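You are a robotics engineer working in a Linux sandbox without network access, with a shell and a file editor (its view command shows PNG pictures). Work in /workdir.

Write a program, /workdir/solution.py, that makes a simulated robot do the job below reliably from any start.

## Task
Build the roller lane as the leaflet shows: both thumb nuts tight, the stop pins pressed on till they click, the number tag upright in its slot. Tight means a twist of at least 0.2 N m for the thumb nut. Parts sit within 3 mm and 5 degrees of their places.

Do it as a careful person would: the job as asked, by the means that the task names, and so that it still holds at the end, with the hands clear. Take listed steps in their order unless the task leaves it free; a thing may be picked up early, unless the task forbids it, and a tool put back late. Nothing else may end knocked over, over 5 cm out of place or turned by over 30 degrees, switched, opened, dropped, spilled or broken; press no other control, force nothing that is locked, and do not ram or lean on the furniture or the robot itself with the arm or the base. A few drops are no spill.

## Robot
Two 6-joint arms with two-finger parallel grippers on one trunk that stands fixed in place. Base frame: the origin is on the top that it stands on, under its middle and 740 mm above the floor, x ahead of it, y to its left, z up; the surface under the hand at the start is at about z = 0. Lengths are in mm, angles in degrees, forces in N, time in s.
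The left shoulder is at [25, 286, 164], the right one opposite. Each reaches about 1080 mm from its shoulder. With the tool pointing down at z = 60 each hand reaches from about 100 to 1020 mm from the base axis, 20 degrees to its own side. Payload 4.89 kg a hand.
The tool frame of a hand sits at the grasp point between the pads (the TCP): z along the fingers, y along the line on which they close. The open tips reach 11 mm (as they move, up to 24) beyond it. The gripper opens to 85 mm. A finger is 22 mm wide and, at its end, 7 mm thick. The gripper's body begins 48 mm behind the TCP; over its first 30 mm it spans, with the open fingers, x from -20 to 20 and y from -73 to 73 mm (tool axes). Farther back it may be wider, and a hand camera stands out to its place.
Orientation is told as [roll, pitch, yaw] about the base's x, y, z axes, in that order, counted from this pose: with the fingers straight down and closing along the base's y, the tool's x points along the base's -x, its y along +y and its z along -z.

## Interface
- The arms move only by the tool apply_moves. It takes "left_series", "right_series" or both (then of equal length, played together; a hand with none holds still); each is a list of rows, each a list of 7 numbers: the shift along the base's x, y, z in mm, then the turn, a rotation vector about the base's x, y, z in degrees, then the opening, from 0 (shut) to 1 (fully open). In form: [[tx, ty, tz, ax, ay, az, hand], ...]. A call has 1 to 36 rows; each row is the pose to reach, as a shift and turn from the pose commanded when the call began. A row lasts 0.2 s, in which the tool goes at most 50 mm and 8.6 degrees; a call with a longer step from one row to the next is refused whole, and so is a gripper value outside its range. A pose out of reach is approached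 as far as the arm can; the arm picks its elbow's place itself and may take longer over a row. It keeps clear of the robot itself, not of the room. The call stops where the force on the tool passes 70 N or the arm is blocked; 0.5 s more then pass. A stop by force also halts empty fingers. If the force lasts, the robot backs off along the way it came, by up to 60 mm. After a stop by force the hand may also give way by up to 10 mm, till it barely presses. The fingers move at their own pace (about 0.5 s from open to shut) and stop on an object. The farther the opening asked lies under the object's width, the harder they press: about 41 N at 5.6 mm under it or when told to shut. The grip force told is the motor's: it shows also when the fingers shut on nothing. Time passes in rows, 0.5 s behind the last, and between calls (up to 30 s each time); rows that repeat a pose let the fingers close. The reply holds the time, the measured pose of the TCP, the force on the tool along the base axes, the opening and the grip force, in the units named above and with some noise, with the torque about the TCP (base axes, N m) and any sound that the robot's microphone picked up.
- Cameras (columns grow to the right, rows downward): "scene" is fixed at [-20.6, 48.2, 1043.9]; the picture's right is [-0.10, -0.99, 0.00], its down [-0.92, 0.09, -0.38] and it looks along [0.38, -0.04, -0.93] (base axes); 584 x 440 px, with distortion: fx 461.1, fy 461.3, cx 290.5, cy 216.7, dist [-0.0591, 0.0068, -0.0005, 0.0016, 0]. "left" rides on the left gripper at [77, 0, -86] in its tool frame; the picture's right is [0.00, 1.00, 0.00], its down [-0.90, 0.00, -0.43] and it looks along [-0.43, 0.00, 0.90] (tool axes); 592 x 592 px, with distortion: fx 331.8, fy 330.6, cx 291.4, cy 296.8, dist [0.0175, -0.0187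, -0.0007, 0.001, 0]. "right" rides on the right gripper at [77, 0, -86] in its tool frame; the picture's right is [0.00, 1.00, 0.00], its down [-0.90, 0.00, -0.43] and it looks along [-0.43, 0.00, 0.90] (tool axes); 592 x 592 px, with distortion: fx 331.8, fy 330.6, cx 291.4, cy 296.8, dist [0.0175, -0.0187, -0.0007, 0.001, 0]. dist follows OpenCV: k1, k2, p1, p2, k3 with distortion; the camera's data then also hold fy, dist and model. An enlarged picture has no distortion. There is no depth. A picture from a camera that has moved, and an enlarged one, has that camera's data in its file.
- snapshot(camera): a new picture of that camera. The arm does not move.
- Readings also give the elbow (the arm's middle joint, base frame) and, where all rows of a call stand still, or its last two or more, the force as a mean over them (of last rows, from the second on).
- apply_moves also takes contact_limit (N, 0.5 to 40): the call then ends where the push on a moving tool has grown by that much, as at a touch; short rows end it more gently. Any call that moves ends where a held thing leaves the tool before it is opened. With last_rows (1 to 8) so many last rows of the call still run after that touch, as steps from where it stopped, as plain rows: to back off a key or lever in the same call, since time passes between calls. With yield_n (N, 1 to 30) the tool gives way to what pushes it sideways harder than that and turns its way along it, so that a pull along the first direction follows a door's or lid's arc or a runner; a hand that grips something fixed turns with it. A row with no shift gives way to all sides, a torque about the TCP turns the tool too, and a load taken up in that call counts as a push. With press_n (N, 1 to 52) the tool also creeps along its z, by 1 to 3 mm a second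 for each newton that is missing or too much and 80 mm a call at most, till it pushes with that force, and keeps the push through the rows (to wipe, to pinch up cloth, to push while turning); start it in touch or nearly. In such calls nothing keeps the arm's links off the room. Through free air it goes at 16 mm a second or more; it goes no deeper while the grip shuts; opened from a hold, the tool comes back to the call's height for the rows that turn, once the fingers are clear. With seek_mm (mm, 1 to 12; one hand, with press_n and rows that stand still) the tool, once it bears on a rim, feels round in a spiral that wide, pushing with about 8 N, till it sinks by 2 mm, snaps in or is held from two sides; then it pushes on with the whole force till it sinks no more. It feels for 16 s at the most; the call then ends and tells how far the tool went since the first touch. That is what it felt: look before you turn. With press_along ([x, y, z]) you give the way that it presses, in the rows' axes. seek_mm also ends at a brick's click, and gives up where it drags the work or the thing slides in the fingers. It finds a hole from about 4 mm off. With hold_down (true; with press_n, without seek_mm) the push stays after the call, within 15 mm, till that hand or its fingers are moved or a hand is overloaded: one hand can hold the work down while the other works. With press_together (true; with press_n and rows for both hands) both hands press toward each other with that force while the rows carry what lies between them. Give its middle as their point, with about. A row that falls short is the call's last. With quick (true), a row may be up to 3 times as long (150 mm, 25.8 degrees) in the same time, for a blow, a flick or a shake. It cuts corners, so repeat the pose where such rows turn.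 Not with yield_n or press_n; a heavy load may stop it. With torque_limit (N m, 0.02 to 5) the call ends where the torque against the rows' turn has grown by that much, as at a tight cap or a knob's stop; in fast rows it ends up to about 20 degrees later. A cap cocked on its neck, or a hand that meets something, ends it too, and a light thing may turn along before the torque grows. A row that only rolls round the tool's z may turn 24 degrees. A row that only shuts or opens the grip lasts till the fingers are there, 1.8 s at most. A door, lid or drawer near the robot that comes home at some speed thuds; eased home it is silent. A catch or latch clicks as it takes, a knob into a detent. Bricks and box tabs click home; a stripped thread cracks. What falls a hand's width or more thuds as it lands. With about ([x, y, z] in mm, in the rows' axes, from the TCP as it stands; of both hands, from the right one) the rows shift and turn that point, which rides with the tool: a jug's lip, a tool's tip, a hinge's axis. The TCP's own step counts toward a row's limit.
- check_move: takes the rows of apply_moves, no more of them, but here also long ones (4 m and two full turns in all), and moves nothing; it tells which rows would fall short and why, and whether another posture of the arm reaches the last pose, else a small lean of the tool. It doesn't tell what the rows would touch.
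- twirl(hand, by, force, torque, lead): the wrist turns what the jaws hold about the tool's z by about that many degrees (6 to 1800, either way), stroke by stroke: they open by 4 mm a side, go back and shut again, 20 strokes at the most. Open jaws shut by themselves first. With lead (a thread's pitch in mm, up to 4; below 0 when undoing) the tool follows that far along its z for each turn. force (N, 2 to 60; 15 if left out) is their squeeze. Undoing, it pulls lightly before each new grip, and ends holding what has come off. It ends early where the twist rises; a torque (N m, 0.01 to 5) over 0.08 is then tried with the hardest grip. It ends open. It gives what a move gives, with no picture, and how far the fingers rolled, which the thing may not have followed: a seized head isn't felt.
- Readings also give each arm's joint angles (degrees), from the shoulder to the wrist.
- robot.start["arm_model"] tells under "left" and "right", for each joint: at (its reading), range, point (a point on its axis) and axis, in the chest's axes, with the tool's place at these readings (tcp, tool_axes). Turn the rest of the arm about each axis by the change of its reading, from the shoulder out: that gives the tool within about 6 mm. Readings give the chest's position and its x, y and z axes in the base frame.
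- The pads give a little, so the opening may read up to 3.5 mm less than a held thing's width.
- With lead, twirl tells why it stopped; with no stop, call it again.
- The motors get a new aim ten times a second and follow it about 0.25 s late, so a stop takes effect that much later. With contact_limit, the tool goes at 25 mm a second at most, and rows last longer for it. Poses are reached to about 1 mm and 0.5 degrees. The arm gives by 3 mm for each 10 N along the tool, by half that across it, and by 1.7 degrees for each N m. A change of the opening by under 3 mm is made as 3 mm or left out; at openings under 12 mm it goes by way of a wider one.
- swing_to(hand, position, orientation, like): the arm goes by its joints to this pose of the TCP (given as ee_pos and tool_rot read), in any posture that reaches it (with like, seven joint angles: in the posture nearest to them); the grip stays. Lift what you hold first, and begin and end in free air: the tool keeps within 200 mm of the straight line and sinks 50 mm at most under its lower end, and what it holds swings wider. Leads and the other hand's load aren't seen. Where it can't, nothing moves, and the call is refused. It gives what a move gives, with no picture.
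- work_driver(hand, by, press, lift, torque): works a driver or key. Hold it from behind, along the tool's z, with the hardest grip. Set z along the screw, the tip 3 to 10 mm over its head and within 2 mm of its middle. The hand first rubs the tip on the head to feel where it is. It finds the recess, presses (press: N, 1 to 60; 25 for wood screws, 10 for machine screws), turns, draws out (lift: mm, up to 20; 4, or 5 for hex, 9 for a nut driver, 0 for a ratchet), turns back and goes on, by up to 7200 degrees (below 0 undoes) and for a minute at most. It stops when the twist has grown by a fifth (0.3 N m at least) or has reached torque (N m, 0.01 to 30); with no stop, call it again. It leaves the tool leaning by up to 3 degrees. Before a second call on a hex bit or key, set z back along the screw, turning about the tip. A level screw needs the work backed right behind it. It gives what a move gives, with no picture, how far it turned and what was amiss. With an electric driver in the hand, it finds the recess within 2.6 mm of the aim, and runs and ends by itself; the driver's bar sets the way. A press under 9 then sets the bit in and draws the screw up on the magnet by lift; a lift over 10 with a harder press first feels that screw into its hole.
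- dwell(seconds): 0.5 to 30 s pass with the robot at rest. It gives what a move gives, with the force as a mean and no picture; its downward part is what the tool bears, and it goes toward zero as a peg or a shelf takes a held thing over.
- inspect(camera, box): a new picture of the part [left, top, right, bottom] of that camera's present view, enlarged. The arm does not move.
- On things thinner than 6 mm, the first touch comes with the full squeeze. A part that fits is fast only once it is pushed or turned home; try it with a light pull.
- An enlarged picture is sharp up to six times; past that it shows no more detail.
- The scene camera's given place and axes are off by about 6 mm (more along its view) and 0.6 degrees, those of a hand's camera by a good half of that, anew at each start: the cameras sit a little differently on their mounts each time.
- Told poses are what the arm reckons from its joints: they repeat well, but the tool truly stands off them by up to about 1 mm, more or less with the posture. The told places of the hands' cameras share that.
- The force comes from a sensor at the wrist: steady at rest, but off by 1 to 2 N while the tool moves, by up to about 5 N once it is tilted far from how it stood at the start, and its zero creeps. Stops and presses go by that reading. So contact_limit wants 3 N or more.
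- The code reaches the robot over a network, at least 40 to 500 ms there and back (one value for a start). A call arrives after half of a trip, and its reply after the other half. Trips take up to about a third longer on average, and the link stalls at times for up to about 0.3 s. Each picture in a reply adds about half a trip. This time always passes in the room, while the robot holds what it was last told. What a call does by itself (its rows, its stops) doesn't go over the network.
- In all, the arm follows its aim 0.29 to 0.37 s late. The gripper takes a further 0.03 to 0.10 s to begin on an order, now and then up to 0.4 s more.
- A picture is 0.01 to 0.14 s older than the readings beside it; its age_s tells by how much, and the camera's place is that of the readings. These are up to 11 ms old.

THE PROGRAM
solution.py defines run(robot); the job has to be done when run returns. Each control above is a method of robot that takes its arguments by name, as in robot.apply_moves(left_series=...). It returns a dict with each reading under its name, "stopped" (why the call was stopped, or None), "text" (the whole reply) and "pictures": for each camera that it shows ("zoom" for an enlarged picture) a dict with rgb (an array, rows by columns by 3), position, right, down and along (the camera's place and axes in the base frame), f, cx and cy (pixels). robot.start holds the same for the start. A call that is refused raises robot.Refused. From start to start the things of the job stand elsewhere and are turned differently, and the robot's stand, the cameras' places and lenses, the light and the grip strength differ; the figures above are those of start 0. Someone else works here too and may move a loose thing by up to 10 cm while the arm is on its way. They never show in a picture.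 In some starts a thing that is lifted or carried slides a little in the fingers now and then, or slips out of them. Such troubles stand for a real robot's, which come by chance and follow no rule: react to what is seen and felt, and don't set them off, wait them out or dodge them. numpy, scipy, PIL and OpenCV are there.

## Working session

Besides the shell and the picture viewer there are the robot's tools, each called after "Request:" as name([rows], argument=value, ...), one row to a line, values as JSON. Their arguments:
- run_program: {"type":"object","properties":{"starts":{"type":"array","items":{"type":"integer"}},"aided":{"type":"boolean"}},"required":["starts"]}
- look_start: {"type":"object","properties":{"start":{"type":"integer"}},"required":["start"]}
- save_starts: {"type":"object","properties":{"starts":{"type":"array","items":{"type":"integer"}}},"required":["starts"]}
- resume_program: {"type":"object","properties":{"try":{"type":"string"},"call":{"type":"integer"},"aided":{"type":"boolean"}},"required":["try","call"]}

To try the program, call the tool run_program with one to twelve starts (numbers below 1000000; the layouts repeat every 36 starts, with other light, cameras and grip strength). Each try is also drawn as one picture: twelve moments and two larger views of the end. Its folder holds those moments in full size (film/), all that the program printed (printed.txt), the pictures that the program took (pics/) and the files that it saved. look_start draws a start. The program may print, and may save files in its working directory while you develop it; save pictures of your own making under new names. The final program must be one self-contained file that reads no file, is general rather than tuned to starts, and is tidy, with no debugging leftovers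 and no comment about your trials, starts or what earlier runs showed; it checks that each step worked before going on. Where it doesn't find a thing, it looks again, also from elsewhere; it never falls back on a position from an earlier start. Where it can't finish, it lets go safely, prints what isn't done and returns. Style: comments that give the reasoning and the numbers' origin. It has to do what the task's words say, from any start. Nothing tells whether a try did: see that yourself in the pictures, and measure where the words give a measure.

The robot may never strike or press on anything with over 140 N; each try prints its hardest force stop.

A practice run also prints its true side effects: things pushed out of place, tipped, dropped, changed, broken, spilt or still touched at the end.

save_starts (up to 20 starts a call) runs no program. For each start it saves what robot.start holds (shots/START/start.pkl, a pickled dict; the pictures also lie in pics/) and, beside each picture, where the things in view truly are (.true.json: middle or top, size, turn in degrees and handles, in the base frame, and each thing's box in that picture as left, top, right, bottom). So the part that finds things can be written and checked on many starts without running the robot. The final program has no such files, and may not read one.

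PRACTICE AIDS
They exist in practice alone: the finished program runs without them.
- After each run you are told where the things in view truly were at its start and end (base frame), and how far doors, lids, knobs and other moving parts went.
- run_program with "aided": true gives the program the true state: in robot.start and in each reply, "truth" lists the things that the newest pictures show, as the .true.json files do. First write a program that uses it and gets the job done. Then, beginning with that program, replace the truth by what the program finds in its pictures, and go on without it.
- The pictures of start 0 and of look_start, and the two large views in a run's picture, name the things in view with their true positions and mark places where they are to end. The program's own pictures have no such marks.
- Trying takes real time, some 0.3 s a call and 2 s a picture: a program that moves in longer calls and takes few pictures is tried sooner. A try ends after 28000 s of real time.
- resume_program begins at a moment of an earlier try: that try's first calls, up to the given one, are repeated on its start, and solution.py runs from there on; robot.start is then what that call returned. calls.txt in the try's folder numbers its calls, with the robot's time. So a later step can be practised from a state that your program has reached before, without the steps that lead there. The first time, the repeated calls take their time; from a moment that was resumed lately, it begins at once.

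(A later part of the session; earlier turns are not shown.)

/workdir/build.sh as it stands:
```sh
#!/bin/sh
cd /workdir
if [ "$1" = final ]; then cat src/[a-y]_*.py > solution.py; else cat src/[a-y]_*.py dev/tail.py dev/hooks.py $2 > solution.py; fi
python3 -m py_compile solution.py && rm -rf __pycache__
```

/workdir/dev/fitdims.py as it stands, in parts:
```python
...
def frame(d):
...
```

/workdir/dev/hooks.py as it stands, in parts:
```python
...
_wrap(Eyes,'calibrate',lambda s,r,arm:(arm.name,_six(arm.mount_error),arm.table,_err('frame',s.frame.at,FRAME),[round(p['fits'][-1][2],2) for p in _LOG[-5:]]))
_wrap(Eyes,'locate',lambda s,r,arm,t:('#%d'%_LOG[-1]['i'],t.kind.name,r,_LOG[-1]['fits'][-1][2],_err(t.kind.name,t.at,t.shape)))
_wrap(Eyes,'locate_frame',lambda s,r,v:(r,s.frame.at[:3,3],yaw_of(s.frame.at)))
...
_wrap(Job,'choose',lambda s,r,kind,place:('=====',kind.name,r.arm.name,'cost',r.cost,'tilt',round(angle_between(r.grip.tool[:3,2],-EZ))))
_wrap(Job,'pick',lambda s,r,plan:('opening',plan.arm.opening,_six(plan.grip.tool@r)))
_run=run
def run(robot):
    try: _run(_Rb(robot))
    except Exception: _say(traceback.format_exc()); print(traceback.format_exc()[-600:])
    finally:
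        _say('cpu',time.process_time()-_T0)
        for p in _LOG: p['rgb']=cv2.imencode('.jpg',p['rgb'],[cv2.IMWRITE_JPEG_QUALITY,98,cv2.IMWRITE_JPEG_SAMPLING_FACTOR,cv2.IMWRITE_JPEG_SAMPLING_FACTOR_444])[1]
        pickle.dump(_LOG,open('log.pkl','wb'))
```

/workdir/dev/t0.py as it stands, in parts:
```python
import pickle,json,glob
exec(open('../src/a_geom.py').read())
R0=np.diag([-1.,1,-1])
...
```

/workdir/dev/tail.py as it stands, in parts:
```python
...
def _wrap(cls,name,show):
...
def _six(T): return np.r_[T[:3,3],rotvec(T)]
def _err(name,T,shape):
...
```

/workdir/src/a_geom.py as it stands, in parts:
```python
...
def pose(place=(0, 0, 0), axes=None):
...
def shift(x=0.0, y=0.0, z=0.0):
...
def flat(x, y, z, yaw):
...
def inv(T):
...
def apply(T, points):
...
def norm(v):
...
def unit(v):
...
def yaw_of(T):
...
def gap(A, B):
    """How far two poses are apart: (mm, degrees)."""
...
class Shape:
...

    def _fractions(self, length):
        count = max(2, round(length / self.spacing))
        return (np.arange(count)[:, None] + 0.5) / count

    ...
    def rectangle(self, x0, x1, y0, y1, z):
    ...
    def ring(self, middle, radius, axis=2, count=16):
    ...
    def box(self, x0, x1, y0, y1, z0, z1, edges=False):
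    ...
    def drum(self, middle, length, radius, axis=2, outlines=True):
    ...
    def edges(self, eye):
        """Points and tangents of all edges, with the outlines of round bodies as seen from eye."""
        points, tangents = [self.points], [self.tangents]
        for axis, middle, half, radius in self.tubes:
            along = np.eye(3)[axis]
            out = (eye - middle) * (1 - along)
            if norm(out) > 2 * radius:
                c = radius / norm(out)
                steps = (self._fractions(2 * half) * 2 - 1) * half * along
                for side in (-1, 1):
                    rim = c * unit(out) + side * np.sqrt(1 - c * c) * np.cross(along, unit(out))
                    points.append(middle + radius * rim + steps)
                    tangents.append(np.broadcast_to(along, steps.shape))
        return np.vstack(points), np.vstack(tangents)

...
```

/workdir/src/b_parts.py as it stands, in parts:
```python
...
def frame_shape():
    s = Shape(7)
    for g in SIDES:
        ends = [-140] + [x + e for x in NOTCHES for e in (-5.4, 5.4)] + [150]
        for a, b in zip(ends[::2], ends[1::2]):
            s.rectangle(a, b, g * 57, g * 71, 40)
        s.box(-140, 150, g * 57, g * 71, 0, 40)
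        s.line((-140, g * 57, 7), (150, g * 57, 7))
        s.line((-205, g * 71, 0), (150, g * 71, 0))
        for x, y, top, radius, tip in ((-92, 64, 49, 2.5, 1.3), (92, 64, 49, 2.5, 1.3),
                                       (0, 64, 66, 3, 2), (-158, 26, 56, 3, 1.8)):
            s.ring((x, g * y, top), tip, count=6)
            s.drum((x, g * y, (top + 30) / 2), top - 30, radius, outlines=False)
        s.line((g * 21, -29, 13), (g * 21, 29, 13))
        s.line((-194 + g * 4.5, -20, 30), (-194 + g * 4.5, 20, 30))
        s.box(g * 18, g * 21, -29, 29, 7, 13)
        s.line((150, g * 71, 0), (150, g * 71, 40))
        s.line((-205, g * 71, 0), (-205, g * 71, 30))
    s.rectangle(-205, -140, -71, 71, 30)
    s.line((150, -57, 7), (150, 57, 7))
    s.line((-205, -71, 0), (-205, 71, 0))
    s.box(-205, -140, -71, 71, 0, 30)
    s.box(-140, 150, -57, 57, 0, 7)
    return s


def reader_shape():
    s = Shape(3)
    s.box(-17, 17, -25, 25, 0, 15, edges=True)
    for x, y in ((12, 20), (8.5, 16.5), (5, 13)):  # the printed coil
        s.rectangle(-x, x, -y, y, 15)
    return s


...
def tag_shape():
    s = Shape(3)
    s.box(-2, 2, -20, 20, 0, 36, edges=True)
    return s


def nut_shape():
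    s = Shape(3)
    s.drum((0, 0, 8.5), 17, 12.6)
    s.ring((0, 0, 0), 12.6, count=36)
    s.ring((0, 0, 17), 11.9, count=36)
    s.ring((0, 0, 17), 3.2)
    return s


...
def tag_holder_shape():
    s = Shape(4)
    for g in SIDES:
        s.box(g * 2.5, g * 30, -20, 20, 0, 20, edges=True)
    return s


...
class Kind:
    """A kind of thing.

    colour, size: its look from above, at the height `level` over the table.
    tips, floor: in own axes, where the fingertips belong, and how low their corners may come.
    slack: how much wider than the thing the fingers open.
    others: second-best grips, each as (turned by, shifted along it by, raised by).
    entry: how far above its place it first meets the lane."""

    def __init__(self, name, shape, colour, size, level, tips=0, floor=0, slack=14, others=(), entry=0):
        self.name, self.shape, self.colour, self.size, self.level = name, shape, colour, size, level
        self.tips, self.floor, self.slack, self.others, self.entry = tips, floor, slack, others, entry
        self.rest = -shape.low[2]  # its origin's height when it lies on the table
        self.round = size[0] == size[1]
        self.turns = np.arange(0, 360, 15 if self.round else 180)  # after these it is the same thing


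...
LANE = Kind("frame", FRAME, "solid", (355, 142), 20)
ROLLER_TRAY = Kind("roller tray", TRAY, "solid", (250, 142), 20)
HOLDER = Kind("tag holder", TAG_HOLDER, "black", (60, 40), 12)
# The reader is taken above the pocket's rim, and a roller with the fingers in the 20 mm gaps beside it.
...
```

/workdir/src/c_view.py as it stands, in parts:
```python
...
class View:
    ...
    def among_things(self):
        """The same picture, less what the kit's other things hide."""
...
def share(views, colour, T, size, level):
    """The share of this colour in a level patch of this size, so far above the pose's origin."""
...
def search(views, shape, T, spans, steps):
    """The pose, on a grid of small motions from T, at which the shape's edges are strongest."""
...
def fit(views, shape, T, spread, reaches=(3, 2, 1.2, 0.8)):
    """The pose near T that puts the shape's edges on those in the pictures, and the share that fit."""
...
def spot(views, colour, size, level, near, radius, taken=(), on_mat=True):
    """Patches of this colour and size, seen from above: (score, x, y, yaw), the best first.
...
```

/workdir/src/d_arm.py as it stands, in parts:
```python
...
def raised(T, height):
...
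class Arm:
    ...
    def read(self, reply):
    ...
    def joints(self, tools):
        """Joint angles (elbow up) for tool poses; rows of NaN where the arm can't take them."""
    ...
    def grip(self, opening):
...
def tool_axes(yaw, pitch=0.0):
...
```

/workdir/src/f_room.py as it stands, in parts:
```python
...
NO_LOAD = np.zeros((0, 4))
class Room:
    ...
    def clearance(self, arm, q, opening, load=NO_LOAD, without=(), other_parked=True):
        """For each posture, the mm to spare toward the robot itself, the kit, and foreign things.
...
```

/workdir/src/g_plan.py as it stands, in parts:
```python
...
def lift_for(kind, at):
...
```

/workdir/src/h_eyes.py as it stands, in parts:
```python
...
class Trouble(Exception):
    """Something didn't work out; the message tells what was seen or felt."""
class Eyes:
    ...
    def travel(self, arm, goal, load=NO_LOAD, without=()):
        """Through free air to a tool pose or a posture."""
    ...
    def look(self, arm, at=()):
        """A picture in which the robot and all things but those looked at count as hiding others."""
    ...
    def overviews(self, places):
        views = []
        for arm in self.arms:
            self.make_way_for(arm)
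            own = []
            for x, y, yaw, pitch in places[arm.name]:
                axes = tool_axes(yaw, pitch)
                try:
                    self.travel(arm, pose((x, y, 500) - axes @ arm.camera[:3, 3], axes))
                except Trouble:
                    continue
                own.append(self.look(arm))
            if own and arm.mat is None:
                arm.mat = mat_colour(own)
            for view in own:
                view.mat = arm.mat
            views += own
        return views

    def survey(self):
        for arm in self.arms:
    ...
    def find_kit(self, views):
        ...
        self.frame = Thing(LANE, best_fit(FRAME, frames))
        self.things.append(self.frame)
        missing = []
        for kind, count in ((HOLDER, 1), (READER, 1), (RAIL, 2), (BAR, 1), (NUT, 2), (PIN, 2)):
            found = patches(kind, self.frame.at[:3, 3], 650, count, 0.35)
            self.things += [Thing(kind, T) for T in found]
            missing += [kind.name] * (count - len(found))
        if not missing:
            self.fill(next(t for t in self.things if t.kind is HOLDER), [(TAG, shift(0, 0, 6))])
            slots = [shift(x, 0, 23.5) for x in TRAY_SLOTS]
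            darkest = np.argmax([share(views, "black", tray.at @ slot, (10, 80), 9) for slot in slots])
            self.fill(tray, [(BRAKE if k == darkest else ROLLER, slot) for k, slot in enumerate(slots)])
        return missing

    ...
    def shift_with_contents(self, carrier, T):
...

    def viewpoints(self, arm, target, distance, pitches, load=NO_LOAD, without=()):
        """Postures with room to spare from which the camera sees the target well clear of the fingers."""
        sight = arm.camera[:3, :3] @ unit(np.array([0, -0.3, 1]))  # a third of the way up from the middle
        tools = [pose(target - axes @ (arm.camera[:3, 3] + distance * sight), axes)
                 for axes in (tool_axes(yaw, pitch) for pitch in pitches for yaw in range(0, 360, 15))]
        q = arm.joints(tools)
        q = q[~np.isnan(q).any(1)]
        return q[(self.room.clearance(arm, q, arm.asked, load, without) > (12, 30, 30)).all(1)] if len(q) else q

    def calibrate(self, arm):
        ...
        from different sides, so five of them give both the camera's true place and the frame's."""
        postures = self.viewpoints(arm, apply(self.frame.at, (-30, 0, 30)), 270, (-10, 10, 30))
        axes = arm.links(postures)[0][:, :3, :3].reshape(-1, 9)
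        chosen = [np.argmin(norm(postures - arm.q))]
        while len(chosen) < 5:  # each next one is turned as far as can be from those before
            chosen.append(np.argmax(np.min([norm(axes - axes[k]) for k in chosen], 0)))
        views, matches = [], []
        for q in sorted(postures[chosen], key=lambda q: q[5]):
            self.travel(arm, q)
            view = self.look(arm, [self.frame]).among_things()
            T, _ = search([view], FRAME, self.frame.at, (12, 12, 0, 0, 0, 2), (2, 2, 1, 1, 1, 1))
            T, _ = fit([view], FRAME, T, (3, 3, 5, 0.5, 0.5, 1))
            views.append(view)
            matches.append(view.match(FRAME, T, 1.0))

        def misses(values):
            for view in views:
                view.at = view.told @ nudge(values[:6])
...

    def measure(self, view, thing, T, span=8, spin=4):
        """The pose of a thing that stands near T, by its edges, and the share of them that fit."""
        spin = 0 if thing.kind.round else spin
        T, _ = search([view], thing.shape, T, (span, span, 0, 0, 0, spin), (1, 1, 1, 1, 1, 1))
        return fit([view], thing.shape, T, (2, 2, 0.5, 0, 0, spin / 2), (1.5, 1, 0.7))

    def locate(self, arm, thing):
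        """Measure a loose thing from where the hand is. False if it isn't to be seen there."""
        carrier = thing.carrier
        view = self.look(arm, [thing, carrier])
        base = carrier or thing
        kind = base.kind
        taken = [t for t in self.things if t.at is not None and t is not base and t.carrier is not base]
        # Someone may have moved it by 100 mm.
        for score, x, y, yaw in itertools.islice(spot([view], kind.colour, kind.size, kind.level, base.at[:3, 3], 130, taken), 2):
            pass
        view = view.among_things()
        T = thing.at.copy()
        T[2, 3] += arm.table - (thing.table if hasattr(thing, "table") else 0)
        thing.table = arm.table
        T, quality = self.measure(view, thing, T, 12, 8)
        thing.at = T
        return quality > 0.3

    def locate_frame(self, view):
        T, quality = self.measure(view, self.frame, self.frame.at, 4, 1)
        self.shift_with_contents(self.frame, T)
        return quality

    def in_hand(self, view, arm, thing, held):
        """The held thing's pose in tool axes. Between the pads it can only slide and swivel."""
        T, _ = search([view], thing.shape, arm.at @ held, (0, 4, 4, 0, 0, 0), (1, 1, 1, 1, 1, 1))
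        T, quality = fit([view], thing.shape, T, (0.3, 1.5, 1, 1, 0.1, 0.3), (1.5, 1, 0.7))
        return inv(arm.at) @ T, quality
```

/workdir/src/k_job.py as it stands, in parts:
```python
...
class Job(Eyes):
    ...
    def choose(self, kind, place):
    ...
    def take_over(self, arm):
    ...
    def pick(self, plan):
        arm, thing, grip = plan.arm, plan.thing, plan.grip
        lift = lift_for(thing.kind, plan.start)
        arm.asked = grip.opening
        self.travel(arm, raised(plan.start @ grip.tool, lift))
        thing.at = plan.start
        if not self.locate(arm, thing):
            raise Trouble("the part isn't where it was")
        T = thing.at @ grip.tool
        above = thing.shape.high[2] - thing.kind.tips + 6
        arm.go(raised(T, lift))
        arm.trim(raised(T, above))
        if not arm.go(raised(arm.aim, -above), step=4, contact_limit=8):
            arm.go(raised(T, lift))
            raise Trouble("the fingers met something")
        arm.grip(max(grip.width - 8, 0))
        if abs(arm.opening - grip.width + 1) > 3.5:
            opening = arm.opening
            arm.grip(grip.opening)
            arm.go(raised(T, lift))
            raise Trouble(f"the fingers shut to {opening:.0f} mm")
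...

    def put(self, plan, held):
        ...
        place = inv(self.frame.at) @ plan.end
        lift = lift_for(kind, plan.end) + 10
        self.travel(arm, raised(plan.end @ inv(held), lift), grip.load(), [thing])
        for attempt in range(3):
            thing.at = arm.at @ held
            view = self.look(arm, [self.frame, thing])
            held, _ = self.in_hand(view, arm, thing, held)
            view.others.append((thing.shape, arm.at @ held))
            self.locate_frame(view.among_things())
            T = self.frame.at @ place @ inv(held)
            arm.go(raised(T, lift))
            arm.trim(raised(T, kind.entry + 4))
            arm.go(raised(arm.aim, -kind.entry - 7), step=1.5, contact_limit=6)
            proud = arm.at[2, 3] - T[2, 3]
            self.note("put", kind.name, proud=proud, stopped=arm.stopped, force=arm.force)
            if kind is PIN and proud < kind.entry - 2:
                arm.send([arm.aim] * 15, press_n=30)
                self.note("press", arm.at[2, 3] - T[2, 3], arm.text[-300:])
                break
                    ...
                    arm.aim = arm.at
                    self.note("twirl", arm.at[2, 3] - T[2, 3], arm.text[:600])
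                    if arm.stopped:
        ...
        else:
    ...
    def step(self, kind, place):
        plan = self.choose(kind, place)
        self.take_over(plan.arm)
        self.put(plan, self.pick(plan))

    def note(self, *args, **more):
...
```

View /workdir/tmp/m0.png

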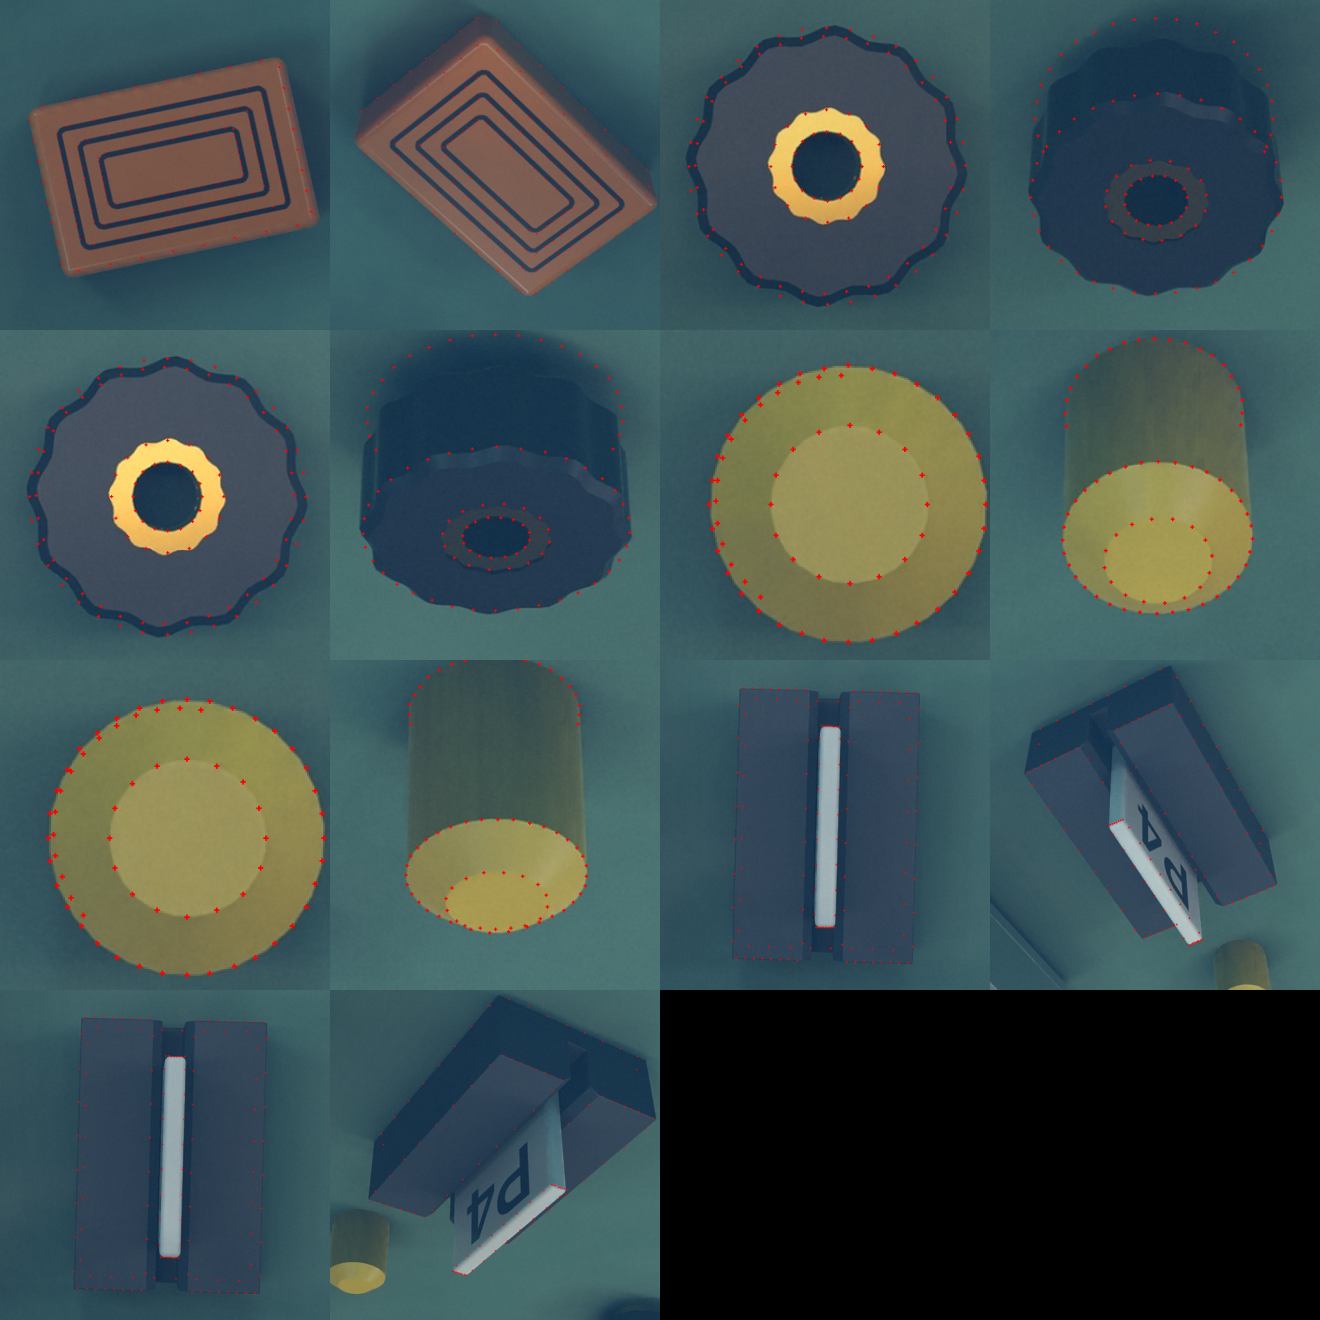

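```bash
cd /workdir && python3 - <<'E'
p='src/b_parts.py'; s=open(p).read()
s=s.replace("""    s.box(-17, 17, -25, 25, 0, 15, edges=True)
    for x, y in ((12, 20), (8.5, 16.5), (5, 13)):  # the printed coil
        s.rectangle(-x, x, -y, y, 15)
    return s""","""    s.box(-16.7, 16.7, -24.7, 24.7, 0.3, 13.7, edges=True)  # 34 x 50 x 14 with rounded edges
    return s""")
s=s.replace("""    s.drum((0, 0, 8.5), 17, 12.6)
    s.ring((0, 0, 0), 12.6, count=36)
    s.ring((0, 0, 17), 11.9, count=36)
    s.ring((0, 0, 17), 3.2)
""","""    s.drum((0, 0, 2.5), 5, 7, outlines=False)
    s.drum((0, 0, 10.7), 11, 12.6)
    s.ring((0, 0, 5.2), 12.6, count=36)
    s.ring((0, 0, 16.3), 12.6, count=36)
    s.ring((0, 0, 17), 5.3)  # the brass bush
    s.ring((0, 0, 17), 3.3)
""")
s=s.replace("s.box(g * 2.5, g * 30, -20, 20, 0, 20, edges=True)","s.box(g * 4.5, g * 20, -30, 30, 0, 20, edges=True)")
s=s.replace('"black", (60, 40), 12)','"black", (40, 60), 12)')
s=s.replace("s.box(-2, 2, -20, 20, 0, 36, edges=True)","s.box(-2, 2, -20, 20, 0.3, 35.7, edges=True)")
s=s.replace("""            s.ring((x, g * y, top), tip, count=6)
            s.drum((x, g * y, (top + 30) / 2), top - 30, radius, outlines=False)
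""","""            s.ring((x, g * y, top), tip, count=8)
            s.drum((x, g * y, (top + 27) / 2), top - 33, radius)
""")
s=s.replace("self.rest = -shape.low[2]  #","self.rest = round(-shape.low[2])  #")
open(p,'w').write(s)
p='src/a_geom.py'; s=open(p).read()
s=s.replace("""    def _fractions(self, length):
        count = max(2, round(length / self.spacing))""","""    def _fractions(self, length, widest=np.inf):
        count = max(2, round(length / min(self.spacing, widest)))""")
s=s.replace("self._fractions(2 * half) * 2","self._fractions(2 * half, radius / 2) * 2")
open(p,'w').write(s)

p='src/h_eyes.py'; s=open(p).read()
a=s.index("    def locate(self"); b=s.index("    def locate_frame")
s=s[:a]+'''    def recognise(self, arm, view, thing, T, span=10, spin=8):
        """Take the thing to stand near T if both its edges and its colour are there."""
        kind = thing.kind
        T, quality = self.measure(view.among_things(), thing, T, span, spin)
        colour = share([view], kind.colour, T, np.multiply(kind.size, 0.7), thing.shape.high[2])
        self.note("recognise", kind.name, quality=quality, colour=colour)
        if quality < 0.3 or colour < 0.3:
            return False
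        self.shift_with_contents(thing, T)
        return True

    def pick_out(self, arm, view, thing, radius):
        """Find a thing in one picture: where it was, or else by its colour within this radius."""
        kind = thing.kind
        height = arm.table + (thing.carrier.kind.holds if thing.carrier else kind.rest)
        if self.recognise(arm, view, thing, flat(*thing.at[:2, 3], height, yaw_of(thing.at))):
            return True
        taken = [t for t in self.things if t is not thing]
        found = spot([view], kind.colour, kind.size, kind.level, thing.at[:3, 3], radius, taken)
        return not thing.carrier and any(self.recognise(arm, view, thing, flat(x, y, height, yaw), 5, 6)
                                         for _, x, y, yaw in itertools.islice(found, 3))

    def locate(self, arm, thing):
        """Measure a thing from where the hand is, or else from higher up and other sides."""
        if self.pick_out(arm, self.look(arm, [thing]), thing, 130):  # someone may move it by 100 mm
            return
        for q in self.around(arm, thing.at[:3, 3], 340, 3):
            self.travel(arm, q)
            if self.pick_out(arm, self.look(arm, [thing]), thing, 300):
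                return
        raise Trouble(f"the {thing.kind.name} isn't to be seen")

'''+s[b:]
a=s.index("    def viewpoints(self"); b=s.index("            self.travel(arm, q)\n            view = self.look(arm, [self.frame])")
s=s[:a]+'''    def around(self, arm, target, distance, count, load=NO_LOAD, without=()):
        """Postures, turned far from each other, that show the target well clear of the fingers."""
        sight = arm.camera[:3, :3] @ unit(np.array([0, -0.3, 1]))  # a third of the way up from the middle
        axes = np.array([tool_axes(yaw, pitch) for pitch in (-10, 10, 30) for yaw in range(0, 360, 15)])
        postures = arm.joints([pose(target - Q @ (arm.camera[:3, 3] + distance * sight), Q) for Q in axes])
        free = np.flatnonzero(~np.isnan(postures).any(1))
        if len(free):
            free = free[(self.room.clearance(arm, postures[free], arm.asked, load, without) > (12, 30, 30)).all(1)]
        postures, axes = postures[free], axes[free].reshape(-1, 9)
        chosen = [np.argmin(norm(postures - arm.q))] if len(free) else []
        while len(chosen) < min(count, len(free)):
            chosen.append(np.argmax(np.min([norm(axes - axes[k]) for k in chosen], 0)))
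        return postures[chosen]

    def calibrate(self, arm):
        """The camera sits some mm off its told place. That shifts the frame differently in pictures
        from different sides, so five of them give both the camera's true place and the frame's."""
        views, matches = [], []
        for q in sorted(self.around(arm, apply(self.frame.at, (-30, 0, 30)), 270, 5), key=lambda q: q[5]):
'''+s[b:]
s=s.replace("shift(0, 0, 6))])","shift(0, 0, HOLDER.holds))])").replace("shift(x, 0, 23.5) for","shift(x, 0, ROLLER_TRAY.holds) for")
s=s.replace("        return views\n\n    def measure","\n    def measure")
s=s.replace("""        T, _ = search([view], thing.shape, arm.at @ held, (0, 4, 4, 0, 0, 0), (1, 1, 1, 1, 1, 1))
        T, quality = fit([view], thing.shape, T, (0.3, 1.5, 1, 1, 0.1, 0.3), (1.5, 1, 0.7))
""","""        T, quality = fit([view], thing.shape, arm.at @ held, (0.3, 0.7, 0.3, 0.3, 0.1, 0.3), (1.5, 1, 0.7))
        self.note("hand0", quality, _six(inv(arm.at @ held) @ T))
        T2, _ = search([view], thing.shape, arm.at @ held, (0, 8, 8, 12, 0, 0), (1, 1, 1, 2, 1, 1))
        T2, quality2 = fit([view], thing.shape, T2, (0.3, 1.5, 1.5, 2, 0.1, 0.3), (1.5, 1, 0.7))
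        self.note("hand1", quality2, _six(inv(arm.at @ held) @ T2))
        if quality2 > quality + 0.1:
            T, quality = T2, quality2
""")
open(p,'w').write(s)

p='src/b_parts.py'; s=open(p).read()
s=s.replace("""    entry: how far above its place it first meets the lane.\"\"\"

    def __init__(self, name, shape, colour, size, level, tips=0, floor=0, slack=14, others=(), entry=0):""","""    entry: how far above its place it first meets the lane.
    holds: for a tray or holder, the height of the origin of what sits in it.\"\"\"

    def __init__(self, name, shape, colour, size, level, tips=0, floor=0, slack=14, others=(), entry=0, holds=0):""")
s=s.replace("        self.rest = round","        self.holds = holds\n        self.rest = round")
s=s.replace('(250, 142), 20)','(250, 142), 20, holds=23.5)').replace('(40, 60), 12)','(40, 60), 12, holds=6)')
open(p,'w').write(s)

p='src/k_job.py'; s=open(p).read()
s=s.replace("""        if not self.locate(arm, thing):
            raise Trouble("the part isn't where it was")
        T = thing.at @ grip.tool
""","""        self.locate(arm, thing)
        mm, degrees = gap(plan.start, thing.at)
        if mm > 15 or degrees > 10:
            raise Trouble("the part has been moved")
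        T = thing.at @ grip.tool
        self.travel(arm, raised(T, lift)) if gap(arm.at, raised(T, lift))[0] > 30 else None
""")
s=s.replace("lift = lift_for(kind, plan.end) + 10","lift = lift_for(kind, plan.end) + 15")
s=s.replace("arm.text[-300:]","tail(arm.text)").replace("arm.text[:600]","tail(arm.text), arm.stopped")
s=s.replace("stopped=arm.stopped, force","stopped=bool(arm.stopped), force")
s=s.replace("""        plan = self.choose(kind, place)
        self.take_over(plan.arm)
        self.put(plan, self.pick(plan))
""","""        for attempt in range(3):
            plan = self.choose(kind, place)
            self.take_over(plan.arm)
            try:
                held = self.pick(plan)
            except Trouble:
                continue
            return self.put(plan, held)
        raise Trouble("no pick")
""")
s+='''

def tail(text):
    return text.split("chest axes")[-1].partition("\\n")[2]
'''
open(p,'w').write(s)
p='dev/hooks.py'; s=open(p).read()
s=s.replace("t.kind.name,r,_LOG","t.kind.name,_LOG").replace("_LOG[-1]['fits'][-1][2],_err(t.kind.name,t.at","_err(t.kind.name,t.at")
s=s.replace("_wrap(Job,'pick'","_wrap(Job,'put',lambda *a:None)\n_wrap(Job,'pick'")
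s=s.replace("print(traceback.format_exc()[-600:])","print(traceback.format_exc()[-200:])")
open(p,'w').write(s)
E
./build.sh
```

```text
(no output)
```

Request:
run_program(starts=[1,2,3,4,5,6,7,8], aided=true)

```text
start 1: the program ran to its end; ended at 135 s after 70 calls; force stops 0; side effects: rl reader is still touched; picture: runs/015_start1/film.png
truly, at the start (base frame, mm): lane frame middle [312.0, -22.0, 33.0], turned -89.0 degrees; tag reader middle [412.0, 379.0, 8.0], turned -135.0 degrees; lane roller middle [307.0, -248.0, 24.0], turned -96.0 degrees; brake roller middle [288.0, -415.0, 24.0], turned -96.0 degrees; lane roller middle [302.0, -289.0, 24.0], turned -96.0 degrees; lane roller middle [298.0, -331.0, 24.0], turned -96.0 degrees; lane roller middle [293.0, -373.0, 24.0], turned -96.0 degrees; lane roller middle [284.0, -456.0, 24.0], turned -96.0 degrees; guide rail middle [409.0, 41.0, 7.0], turned -89.0 degrees; guide rail middle [442.0, 19.0, 7.0], turned -91.0 degrees; stop bar middle [412.0, 208.0, 6.0], turned -92.0 degrees; number tag middle [294.0, 290.0, 24.0], turned -35.0 degrees; thumb nut middle [138.0, -26.0, 9.0], turned -138.0 degrees; stop pin middle [118.0, 100.0, 11.0], turned -176.0 degrees; thumb nut middle [475.0, 265.0, 9.0], turned -153.0 degrees; leaflet middle [586.0, 17.0, 133.0], turned -91.0 degrees
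truly, at the end (base frame, mm): lane frame middle [312.0, -22.0, 33.0], turned -89.0 degrees; tag reader middle [308.0, -51.0, 104.0], turned 91.0 degrees; lane roller middle [307.0, -248.0, 24.0], turned -96.0 degrees; brake roller middle [288.0, -415.0, 24.0], turned -96.0 degrees; lane roller middle [302.0, -289.0, 24.0], turned -96.0 degrees; lane roller middle [293.0, -373.0, 24.0], turned -96.0 degrees; lane roller middle [284.0, -456.0, 24.0], turned -96.0 degrees; guide rail middle [409.0, 41.0, 7.0], turned -89.0 degrees; guide rail middle [442.0, 19.0, 7.0], turned -91.0 degrees; stop bar middle [412.0, 208.0, 6.0], turned -92.0 degrees; number tag middle [294.0, 290.0, 24.0], turned -35.0 degrees; thumb nut middle [138.0, -26.0, 9.0], turned -138.0 degrees; stop pin middle [118.0, 100.0, 11.0], turned -176.0 degrees; thumb nut middle [475.0, 265.0, 9.0], turned -153.0 degrees; stop pin middle [218.0, 412.0, 11.0], turned -50.0 degrees; leaflet middle [586.0, 17.0, 133.0], turned -91.0 degrees
e "solution.py", line 1452, in g
    try: r=f(self,*a,**k)
           ~^^^^^^^^^^^^^
  File "solution.py", line 1385, in put
    raise Trouble("it doesn't go in")
<run_path>.Trouble: it doesn't go in

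start 2: the program ran to its end; ended at 142 s after 71 calls; force stops 0; side effects: rl reader is still touched; picture: runs/015_start2/film.png
truly, at the start (base frame, mm): lane frame middle [296.0, -295.0, 33.0], turned -88.0 degrees; tag reader middle [407.0, -69.0, 8.0], turned 145.0 degrees; lane roller middle [294.0, -593.0, 24.0], turned -109.0 degrees; brake roller middle [240.0, -753.0, 24.0], turned -109.0 degrees; lane roller middle [280.0, -633.0, 24.0], turned -109.0 degrees; lane roller middle [267.0, -673.0, 24.0], turned -109.0 degrees; lane roller middle [254.0, -713.0, 24.0], turned -109.0 degrees; lane roller middle [227.0, -793.0, 24.0], turned -109.0 degrees; guide rail middle [409.0, -408.0, 7.0], turned -91.0 degrees; guide rail middle [465.0, -257.0, 7.0], turned 90.0 degrees; stop bar middle [580.0, 95.0, 6.0], turned -99.0 degrees; number tag middle [176.0, -71.0, 24.0], turned -19.0 degrees; thumb nut middle [222.0, 50.0, 9.0], turned -111.0 degrees; stop pin middle [420.0, 4.0, 11.0], turned 70.0 degrees; thumb nut middle [315.0, -3.0, 9.0], turned 107.0 degrees; stop pin middle [142.0, -283.0, 11.0], turned -161.0 degrees
truly, at the end (base frame, mm): lane frame middle [296.0, -295.0, 33.0], turned -88.0 degrees; tag reader middle [295.0, -320.0, 103.0], turned 91.0 degrees; lane roller middle [294.0, -593.0, 24.0], turned -109.0 degrees; brake roller middle [240.0, -753.0, 24.0], turned -109.0 degrees; lane roller middle [280.0, -633.0, 24.0], turned -109.0 degrees; lane roller middle [267.0, -673.0, 24.0], turned -109.0 degrees; lane roller middle [254.0, -713.0, 24.0], turned -109.0 degrees; lane roller middle [227.0, -793.0, 24.0], turned -109.0 degrees; guide rail middle [409.0, -408.0, 7.0], turned -91.0 degrees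; guide rail middle [465.0, -257.0, 7.0], turned 90.0 degrees; stop bar middle [580.0, 95.0, 6.0], turned -99.0 degrees; number tag middle [176.0, -71.0, 24.0], turned -19.0 degrees; thumb nut middle [222.0, 50.0, 9.0], turned -111.0 degrees; stop pin middle [420.0, 4.0, 11.0], turned 70.0 degrees; thumb nut middle [315.0, -3.0, 9.0], turned 107.0 degrees; stop pin middle [142.0, -283.0, 11.0], turned -161.0 degrees
e "solution.py", line 1452, in g
    try: r=f(self,*a,**k)
           ~^^^^^^^^^^^^^
  File "solution.py", line 1385, in put
    raise Trouble("it doesn't go in")
<run_path>.Trouble: it doesn't go in

start 3: the program ran to its end; ended at 136 s after 73 calls; force stops 0; side effects: rl reader is still touched; picture: runs/015_start3/film.png
truly, at the start (base frame, mm): lane frame middle [292.0, 105.0, 33.0], turned -85.0 degrees; tag reader middle [358.0, 418.0, 8.0], turned -176.0 degrees; lane roller middle [374.0, -146.0, 24.0], turned -96.0 degrees; brake roller middle [355.0, -313.0, 24.0], turned -96.0 degrees; lane roller middle [369.0, -188.0, 24.0], turned -96.0 degrees; lane roller middle [364.0, -229.0, 24.0], turned -96.0 degrees; lane roller middle [360.0, -271.0, 24.0], turned -96.0 degrees; lane roller middle [350.0, -355.0, 24.0], turned -96.0 degrees; guide rail middle [406.0, 101.0, 7.0], turned -90.0 degrees; guide rail middle [436.0, 41.0, 7.0], turned -90.0 degrees; stop bar middle [447.0, 284.0, 6.0], turned 177.0 degrees; thumb nut middle [422.0, 409.0, 9.0], turned -157.0 degrees; stop pin middle [233.0, 353.0, 11.0], turned 180.0 degrees; thumb nut middle [505.0, 339.0, 9.0], turned -164.0 degrees; stop pin middle [273.0, 368.0, 11.0], turned 61.0 degrees; leaflet middle [601.0, 78.0, 133.0], turned -92.0 degrees
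truly, at the end (base frame, mm): lane frame middle [292.0, 105.0, 33.0], turned -85.0 degrees; tag reader middle [297.0, 80.0, 98.0], turned 95.0 degrees; lane roller middle [374.0, -146.0, 24.0], turned -96.0 degrees; brake roller middle [355.0, -313.0, 24.0], turned -96.0 degrees; lane roller middle [369.0, -188.0, 24.0], turned -96.0 degrees; lane roller middle [360.0, -271.0, 24.0], turned -96.0 degrees; lane roller middle [350.0, -355.0, 24.0], turned -96.0 degrees; guide rail middle [406.0, 101.0, 7.0], turned -90.0 degrees; guide rail middle [436.0, 41.0, 7.0], turned -90.0 degrees; stop bar middle [447.0, 284.0, 6.0], turned 177.0 degrees; number tag middle [147.0, 300.0, 24.0], turned -4.0 degrees; thumb nut middle [422.0, 409.0, 9.0], turned -157.0 degrees; stop pin middle [233.0, 353.0, 11.0], turned 180.0 degrees; thumb nut middle [505.0, 339.0, 9.0], turned -164.0 degrees; stop pin middle [273.0, 368.0, 11.0], turned 61.0 degrees; tag holder middle [147.0, 300.0, 10.0], turned -94.0 degrees
e "solution.py", line 1452, in g
    try: r=f(self,*a,**k)
           ~^^^^^^^^^^^^^
  File "solution.py", line 1385, in put
    raise Trouble("it doesn't go in")
<run_path>.Trouble: it doesn't go in

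start 4: the program ran to its end; ended at 209 s after 96 calls; force stops 0; side effects: rl roller2 is still touched; picture: runs/015_start4/film.png
truly, at the start (base frame, mm): lane frame middle [161.0, -232.0, 33.0], turned 160.0 degrees; tag reader middle [185.0, -48.0, 8.0], turned -10.0 degrees; lane roller middle [389.0, -446.0, 24.0], turned -115.0 degrees; brake roller middle [319.0, -599.0, 24.0], turned -115.0 degrees; lane roller middle [372.0, -485.0, 24.0], turned -115.0 degrees; lane roller middle [354.0, -523.0, 24.0], turned -115.0 degrees; lane roller middle [337.0, -561.0, 24.0], turned -115.0 degrees; lane roller middle [302.0, -637.0, 24.0], turned -115.0 degrees; guide rail middle [415.0, -233.0, 7.0], turned -85.0 degrees; guide rail middle [467.0, -221.0, 7.0], turned -95.0 degrees; stop bar middle [262.0, 185.0, 6.0], turned -50.0 degrees; number tag middle [375.0, 70.0, 24.0], turned 27.0 degrees; thumb nut middle [285.0, 110.0, 9.0], turned -167.0 degrees; stop pin middle [452.0, 30.0, 11.0], turned 96.0 degrees; thumb nut middle [524.0, 45.0, 9.0], turned -156.0 degrees; stop pin middle [392.0, 134.0, 11.0], turned 81.0 degrees
truly, at the end (base frame, mm): lane frame middle [161.0, -232.0, 33.0], turned 160.0 degrees; tag reader middle [135.0, -223.0, 15.0], turned 160.0 degrees; lane roller middle [389.0, -446.0, 24.0], turned -115.0 degrees; brake roller middle [200.0, -246.0, 106.0], turned -19.0 degrees; lane roller middle [372.0, -485.0, 24.0], turned -115.0 degrees; lane roller middle [354.0, -523.0, 24.0], turned -115.0 degrees; lane roller middle [337.0, -561.0, 24.0], turned -115.0 degrees; lane roller middle [302.0, -637.0, 24.0], turned -115.0 degrees; guide rail middle [415.0, -233.0, 7.0], turned -85.0 degrees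; guide rail middle [467.0, -221.0, 7.0], turned -95.0 degrees; stop bar middle [262.0, 185.0, 6.0], turned -50.0 degrees; number tag middle [375.0, 70.0, 24.0], turned 27.0 degrees; thumb nut middle [285.0, 110.0, 9.0], turned -167.0 degrees; stop pin middle [452.0, 30.0, 11.0], turned 96.0 degrees; thumb nut middle [524.0, 45.0, 9.0], turned -156.0 degrees; stop pin middle [392.0, 134.0, 11.0], turned 81.0 degrees
e "solution.py", line 1452, in g
    try: r=f(self,*a,**k)
           ~^^^^^^^^^^^^^
  File "solution.py", line 1385, in put
    raise Trouble("it doesn't go in")
<run_path>.Trouble: it doesn't go in

start 5: the program ran to its end; ended at 153 s after 68 calls; force stops 0; side effects: rl reader is still touched; picture: runs/015_start5/film.png
truly, at the start (base frame, mm): lane frame middle [185.0, -192.0, 33.0], turned 168.0 degrees; tag reader middle [208.0, 59.0, 8.0], turned 130.0 degrees; lane roller middle [393.0, -394.0, 24.0], turned -101.0 degrees; brake roller middle [360.0, -559.0, 24.0], turned -101.0 degrees; lane roller middle [385.0, -435.0, 24.0], turned -101.0 degrees; lane roller middle [376.0, -476.0, 24.0], turned -101.0 degrees; lane roller middle [368.0, -518.0, 24.0], turned -101.0 degrees; lane roller middle [352.0, -600.0, 24.0], turned -101.0 degrees; guide rail middle [409.0, -133.0, 7.0], turned -85.0 degrees; guide rail middle [467.0, -187.0, 7.0], turned -86.0 degrees; stop bar middle [452.0, 137.0, 6.0], turned 159.0 degrees; number tag middle [321.0, 176.0, 24.0], turned -35.0 degrees; thumb nut middle [231.0, -2.0, 9.0], turned 67.0 degrees; stop pin middle [512.0, 103.0, 11.0], turned 118.0 degrees; thumb nut middle [455.0, 273.0, 9.0], turned -23.0 degrees; stop pin middle [478.0, 220.0, 11.0], turned -120.0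 degrees
truly, at the end (base frame, mm): lane frame middle [185.0, -192.0, 33.0], turned 168.0 degrees; tag reader middle [164.0, -187.0, 103.0], turned 168.0 degrees; lane roller middle [393.0, -394.0, 24.0], turned -101.0 degrees; brake roller middle [360.0, -559.0, 24.0], turned -101.0 degrees; lane roller middle [385.0, -435.0, 24.0], turned -101.0 degrees; lane roller middle [376.0, -476.0, 24.0], turned -101.0 degrees; lane roller middle [368.0, -518.0, 24.0], turned -101.0 degrees; lane roller middle [352.0, -600.0, 24.0], turned -101.0 degrees; guide rail middle [409.0, -133.0, 7.0], turned -85.0 degrees; guide rail middle [467.0, -187.0, 7.0], turned -86.0 degrees; stop bar middle [452.0, 137.0, 6.0], turned 159.0 degrees; number tag middle [321.0, 176.0, 24.0], turned -35.0 degrees; thumb nut middle [231.0, -2.0, 9.0], turned 67.0 degrees; stop pin middle [512.0, 103.0, 11.0], turned 118.0 degrees; thumb nut middle [455.0, 273.0, 9.0], turned -23.0 degrees; stop pin middle [478.0, 220.0, 11.0], turned -120.0 degrees
e "solution.py", line 1452, in g
    try: r=f(self,*a,**k)
           ~^^^^^^^^^^^^^
  File "solution.py", line 1385, in put
    raise Trouble("it doesn't go in")
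<run_path>.Trouble: it doesn't go in

start 6: the program ran to its end; ended at 140 s after 72 calls; force stops 0; side effects: rl reader is still touched; picture: runs/015_start6/film.png
truly, at the start (base frame, mm): lane frame middle [222.0, -10.0, 33.0], turned -106.0 degrees; tag reader middle [397.0, 263.0, 8.0], turned 171.0 degrees; lane roller middle [289.0, -255.0, 24.0], turned -86.0 degrees; brake roller middle [300.0, -423.0, 24.0], turned -86.0 degrees; lane roller middle [291.0, -297.0, 24.0], turned -86.0 degrees; lane roller middle [294.0, -339.0, 24.0], turned -86.0 degrees; lane roller middle [297.0, -381.0, 24.0], turned -86.0 degrees; lane roller middle [302.0, -465.0, 24.0], turned -86.0 degrees; guide rail middle [392.0, -46.0, 7.0], turned 100.0 degrees; guide rail middle [456.0, 33.0, 7.0], turned -85.0 degrees; stop bar middle [409.0, 373.0, 6.0], turned 25.0 degrees; number tag middle [325.0, 226.0, 24.0], turned -3.0 degrees; thumb nut middle [265.0, 336.0, 9.0], turned -9.0 degrees; stop pin middle [331.0, 423.0, 11.0], turned 104.0 degrees; thumb nut middle [273.0, 425.0, 9.0], turned -2.0 degrees; stop pin middle [483.0, 290.0, 11.0], turned -3.0 degrees
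truly, at the end (base frame, mm): lane frame middle [222.0, -10.0, 33.0], turned -106.0 degrees; tag reader middle [217.0, -41.0, 103.0], turned 74.0 degrees; lane roller middle [289.0, -255.0, 24.0], turned -86.0 degrees; brake roller middle [300.0, -423.0, 24.0], turned -86.0 degrees; lane roller middle [291.0, -297.0, 24.0], turned -86.0 degrees; lane roller middle [294.0, -339.0, 24.0], turned -86.0 degrees; lane roller middle [297.0, -381.0, 24.0], turned -86.0 degrees; lane roller middle [302.0, -465.0, 24.0], turned -86.0 degrees; guide rail middle [392.0, -46.0, 7.0], turned 100.0 degrees; guide rail middle [456.0, 33.0, 7.0], turned -85.0 degrees; stop bar middle [409.0, 373.0, 6.0], turned 25.0 degrees; number tag middle [325.0, 226.0, 24.0], turned -3.0 degrees; thumb nut middle [265.0, 336.0, 9.0], turned -9.0 degrees; stop pin middle [331.0, 423.0, 11.0], turned 104.0 degrees; thumb nut middle [273.0, 425.0, 9.0], turned -2.0 degrees; stop pin middle [483.0, 290.0, 11.0], turned -3.0 degrees
e "solution.py", line 1452, in g
    try: r=f(self,*a,**k)
           ~^^^^^^^^^^^^^
  File "solution.py", line 1385, in put
    raise Trouble("it doesn't go in")
<run_path>.Trouble: it doesn't go in

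start 7: the program ran to its end; ended at 128 s after 69 calls; force stops 0; side effects: rl reader is still touched; picture: runs/015_start7/film.png
truly, at the start (base frame, mm): lane frame middle [327.0, 95.0, 33.0], turned -89.0 degrees; tag reader middle [335.0, 483.0, 8.0], turned 170.0 degrees; lane roller middle [280.0, -210.0, 24.0], turned -60.0 degrees; brake roller middle [364.0, -356.0, 24.0], turned -60.0 degrees; lane roller middle [301.0, -247.0, 24.0], turned -60.0 degrees; lane roller middle [322.0, -283.0, 24.0], turned -60.0 degrees; lane roller middle [343.0, -320.0, 24.0], turned -60.0 degrees; lane roller middle [385.0, -392.0, 24.0], turned -60.0 degrees; guide rail middle [500.0, 367.0, 7.0], turned -91.0 degrees; guide rail middle [472.0, 31.0, 7.0], turned 90.0 degrees; stop bar middle [410.0, 368.0, 6.0], turned -88.0 degrees; number tag middle [308.0, 356.0, 24.0], turned 21.0 degrees; thumb nut middle [125.0, 145.0, 9.0], turned -58.0 degrees; stop pin middle [472.0, 194.0, 11.0], turned -23.0 degrees; thumb nut middle [111.0, 258.0, 9.0], turned 4.0 degrees; stop pin middle [398.0, 509.0, 11.0], turned -53.0 degrees
truly, at the end (base frame, mm): lane frame middle [327.0, 95.0, 33.0], turned -89.0 degrees; tag reader middle [331.0, 65.0, 103.0], turned 91.0 degrees; lane roller middle [280.0, -210.0, 24.0], turned -60.0 degrees; brake roller middle [364.0, -356.0, 24.0], turned -60.0 degrees; lane roller middle [301.0, -247.0, 24.0], turned -60.0 degrees; lane roller middle [322.0, -283.0, 24.0], turned -60.0 degrees; lane roller middle [343.0, -320.0, 24.0], turned -60.0 degrees; lane roller middle [385.0, -392.0, 24.0], turned -60.0 degrees; guide rail middle [500.0, 367.0, 7.0], turned -91.0 degrees; guide rail middle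 [472.0, 31.0, 7.0], turned 90.0 degrees; stop bar middle [410.0, 368.0, 6.0], turned -88.0 degrees; number tag middle [308.0, 356.0, 24.0], turned 21.0 degrees; thumb nut middle [125.0, 145.0, 9.0], turned -58.0 degrees; stop pin middle [472.0, 194.0, 11.0], turned -23.0 degrees; thumb nut middle [111.0, 258.0, 9.0], turned 4.0 degrees; stop pin middle [398.0, 509.0, 11.0], turned -53.0 degrees
e "solution.py", line 1452, in g
    try: r=f(self,*a,**k)
           ~^^^^^^^^^^^^^
  File "solution.py", line 1385, in put
    raise Trouble("it doesn't go in")
<run_path>.Trouble: it doesn't go in

start 8: the program ran to its end; ended at 177 s after 74 calls; force stops 0; side effects: rl reader is still touched; picture: runs/015_start8/film.png
truly, at the start (base frame, mm): lane frame middle [273.0, 79.0, 33.0], turned -87.0 degrees; tag reader middle [174.0, 460.0, 8.0], turned -166.0 degrees; lane roller middle [348.0, -161.0, 24.0], turned -80.0 degrees; brake roller middle [377.0, -326.0, 24.0], turned -80.0 degrees; lane roller middle [355.0, -202.0, 24.0], turned -80.0 degrees; lane roller middle [363.0, -244.0, 24.0], turned -80.0 degrees; lane roller middle [370.0, -285.0, 24.0], turned -80.0 degrees; lane roller middle [385.0, -368.0, 24.0], turned -80.0 degrees; guide rail middle [406.0, 134.0, 7.0], turned 85.0 degrees; guide rail middle [455.0, 163.0, 7.0], turned -94.0 degrees; stop bar middle [462.0, 466.0, 6.0], turned -145.0 degrees; number tag middle [226.0, 380.0, 24.0], turned -13.0 degrees; thumb nut middle [330.0, 413.0, 9.0], turned 176.0 degrees; thumb nut middle [345.0, 520.0, 9.0], turned 109.0 degrees; stop pin middle [368.0, 359.0, 11.0], turned 68.0 degrees; leaflet middle [583.0, 92.0, 133.0], turned -90.0 degrees
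truly, at the end (base frame, mm): lane frame middle [273.0, 79.0, 33.0], turned -87.0 degrees; tag reader middle [274.0, 54.0, 94.0], turned 94.0 degrees; lane roller middle [348.0, -161.0, 24.0], turned -80.0 degrees; brake roller middle [377.0, -326.0, 24.0], turned -80.0 degrees; lane roller middle [355.0, -202.0, 24.0], turned -80.0 degrees; lane roller middle [363.0, -244.0, 24.0], turned -80.0 degrees; lane roller middle [370.0, -285.0, 24.0], turned -80.0 degrees; lane roller middle [385.0, -368.0, 24.0], turned -80.0 degrees; guide rail middle [406.0, 134.0, 7.0], turned 85.0 degrees; guide rail middle [455.0, 163.0, 7.0], turned -94.0 degrees; stop bar middle [462.0, 466.0, 6.0], turned -145.0 degrees; number tag middle [226.0, 380.0, 24.0], turned -13.0 degrees; thumb nut middle [330.0, 413.0, 9.0], turned 176.0 degrees; stop pin middle [99.0, 283.0, 11.0], turned 7.0 degrees; thumb nut middle [345.0, 520.0, 9.0], turned 109.0 degrees; stop pin middle [368.0, 359.0, 11.0], turned 68.0 degrees
e "solution.py", line 1452, in g
    try: r=f(self,*a,**k)
           ~^^^^^^^^^^^^^
  File "solution.py", line 1385, in put
    raise Trouble("it doesn't go in")
<run_path>.Trouble: it doesn't go in
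```

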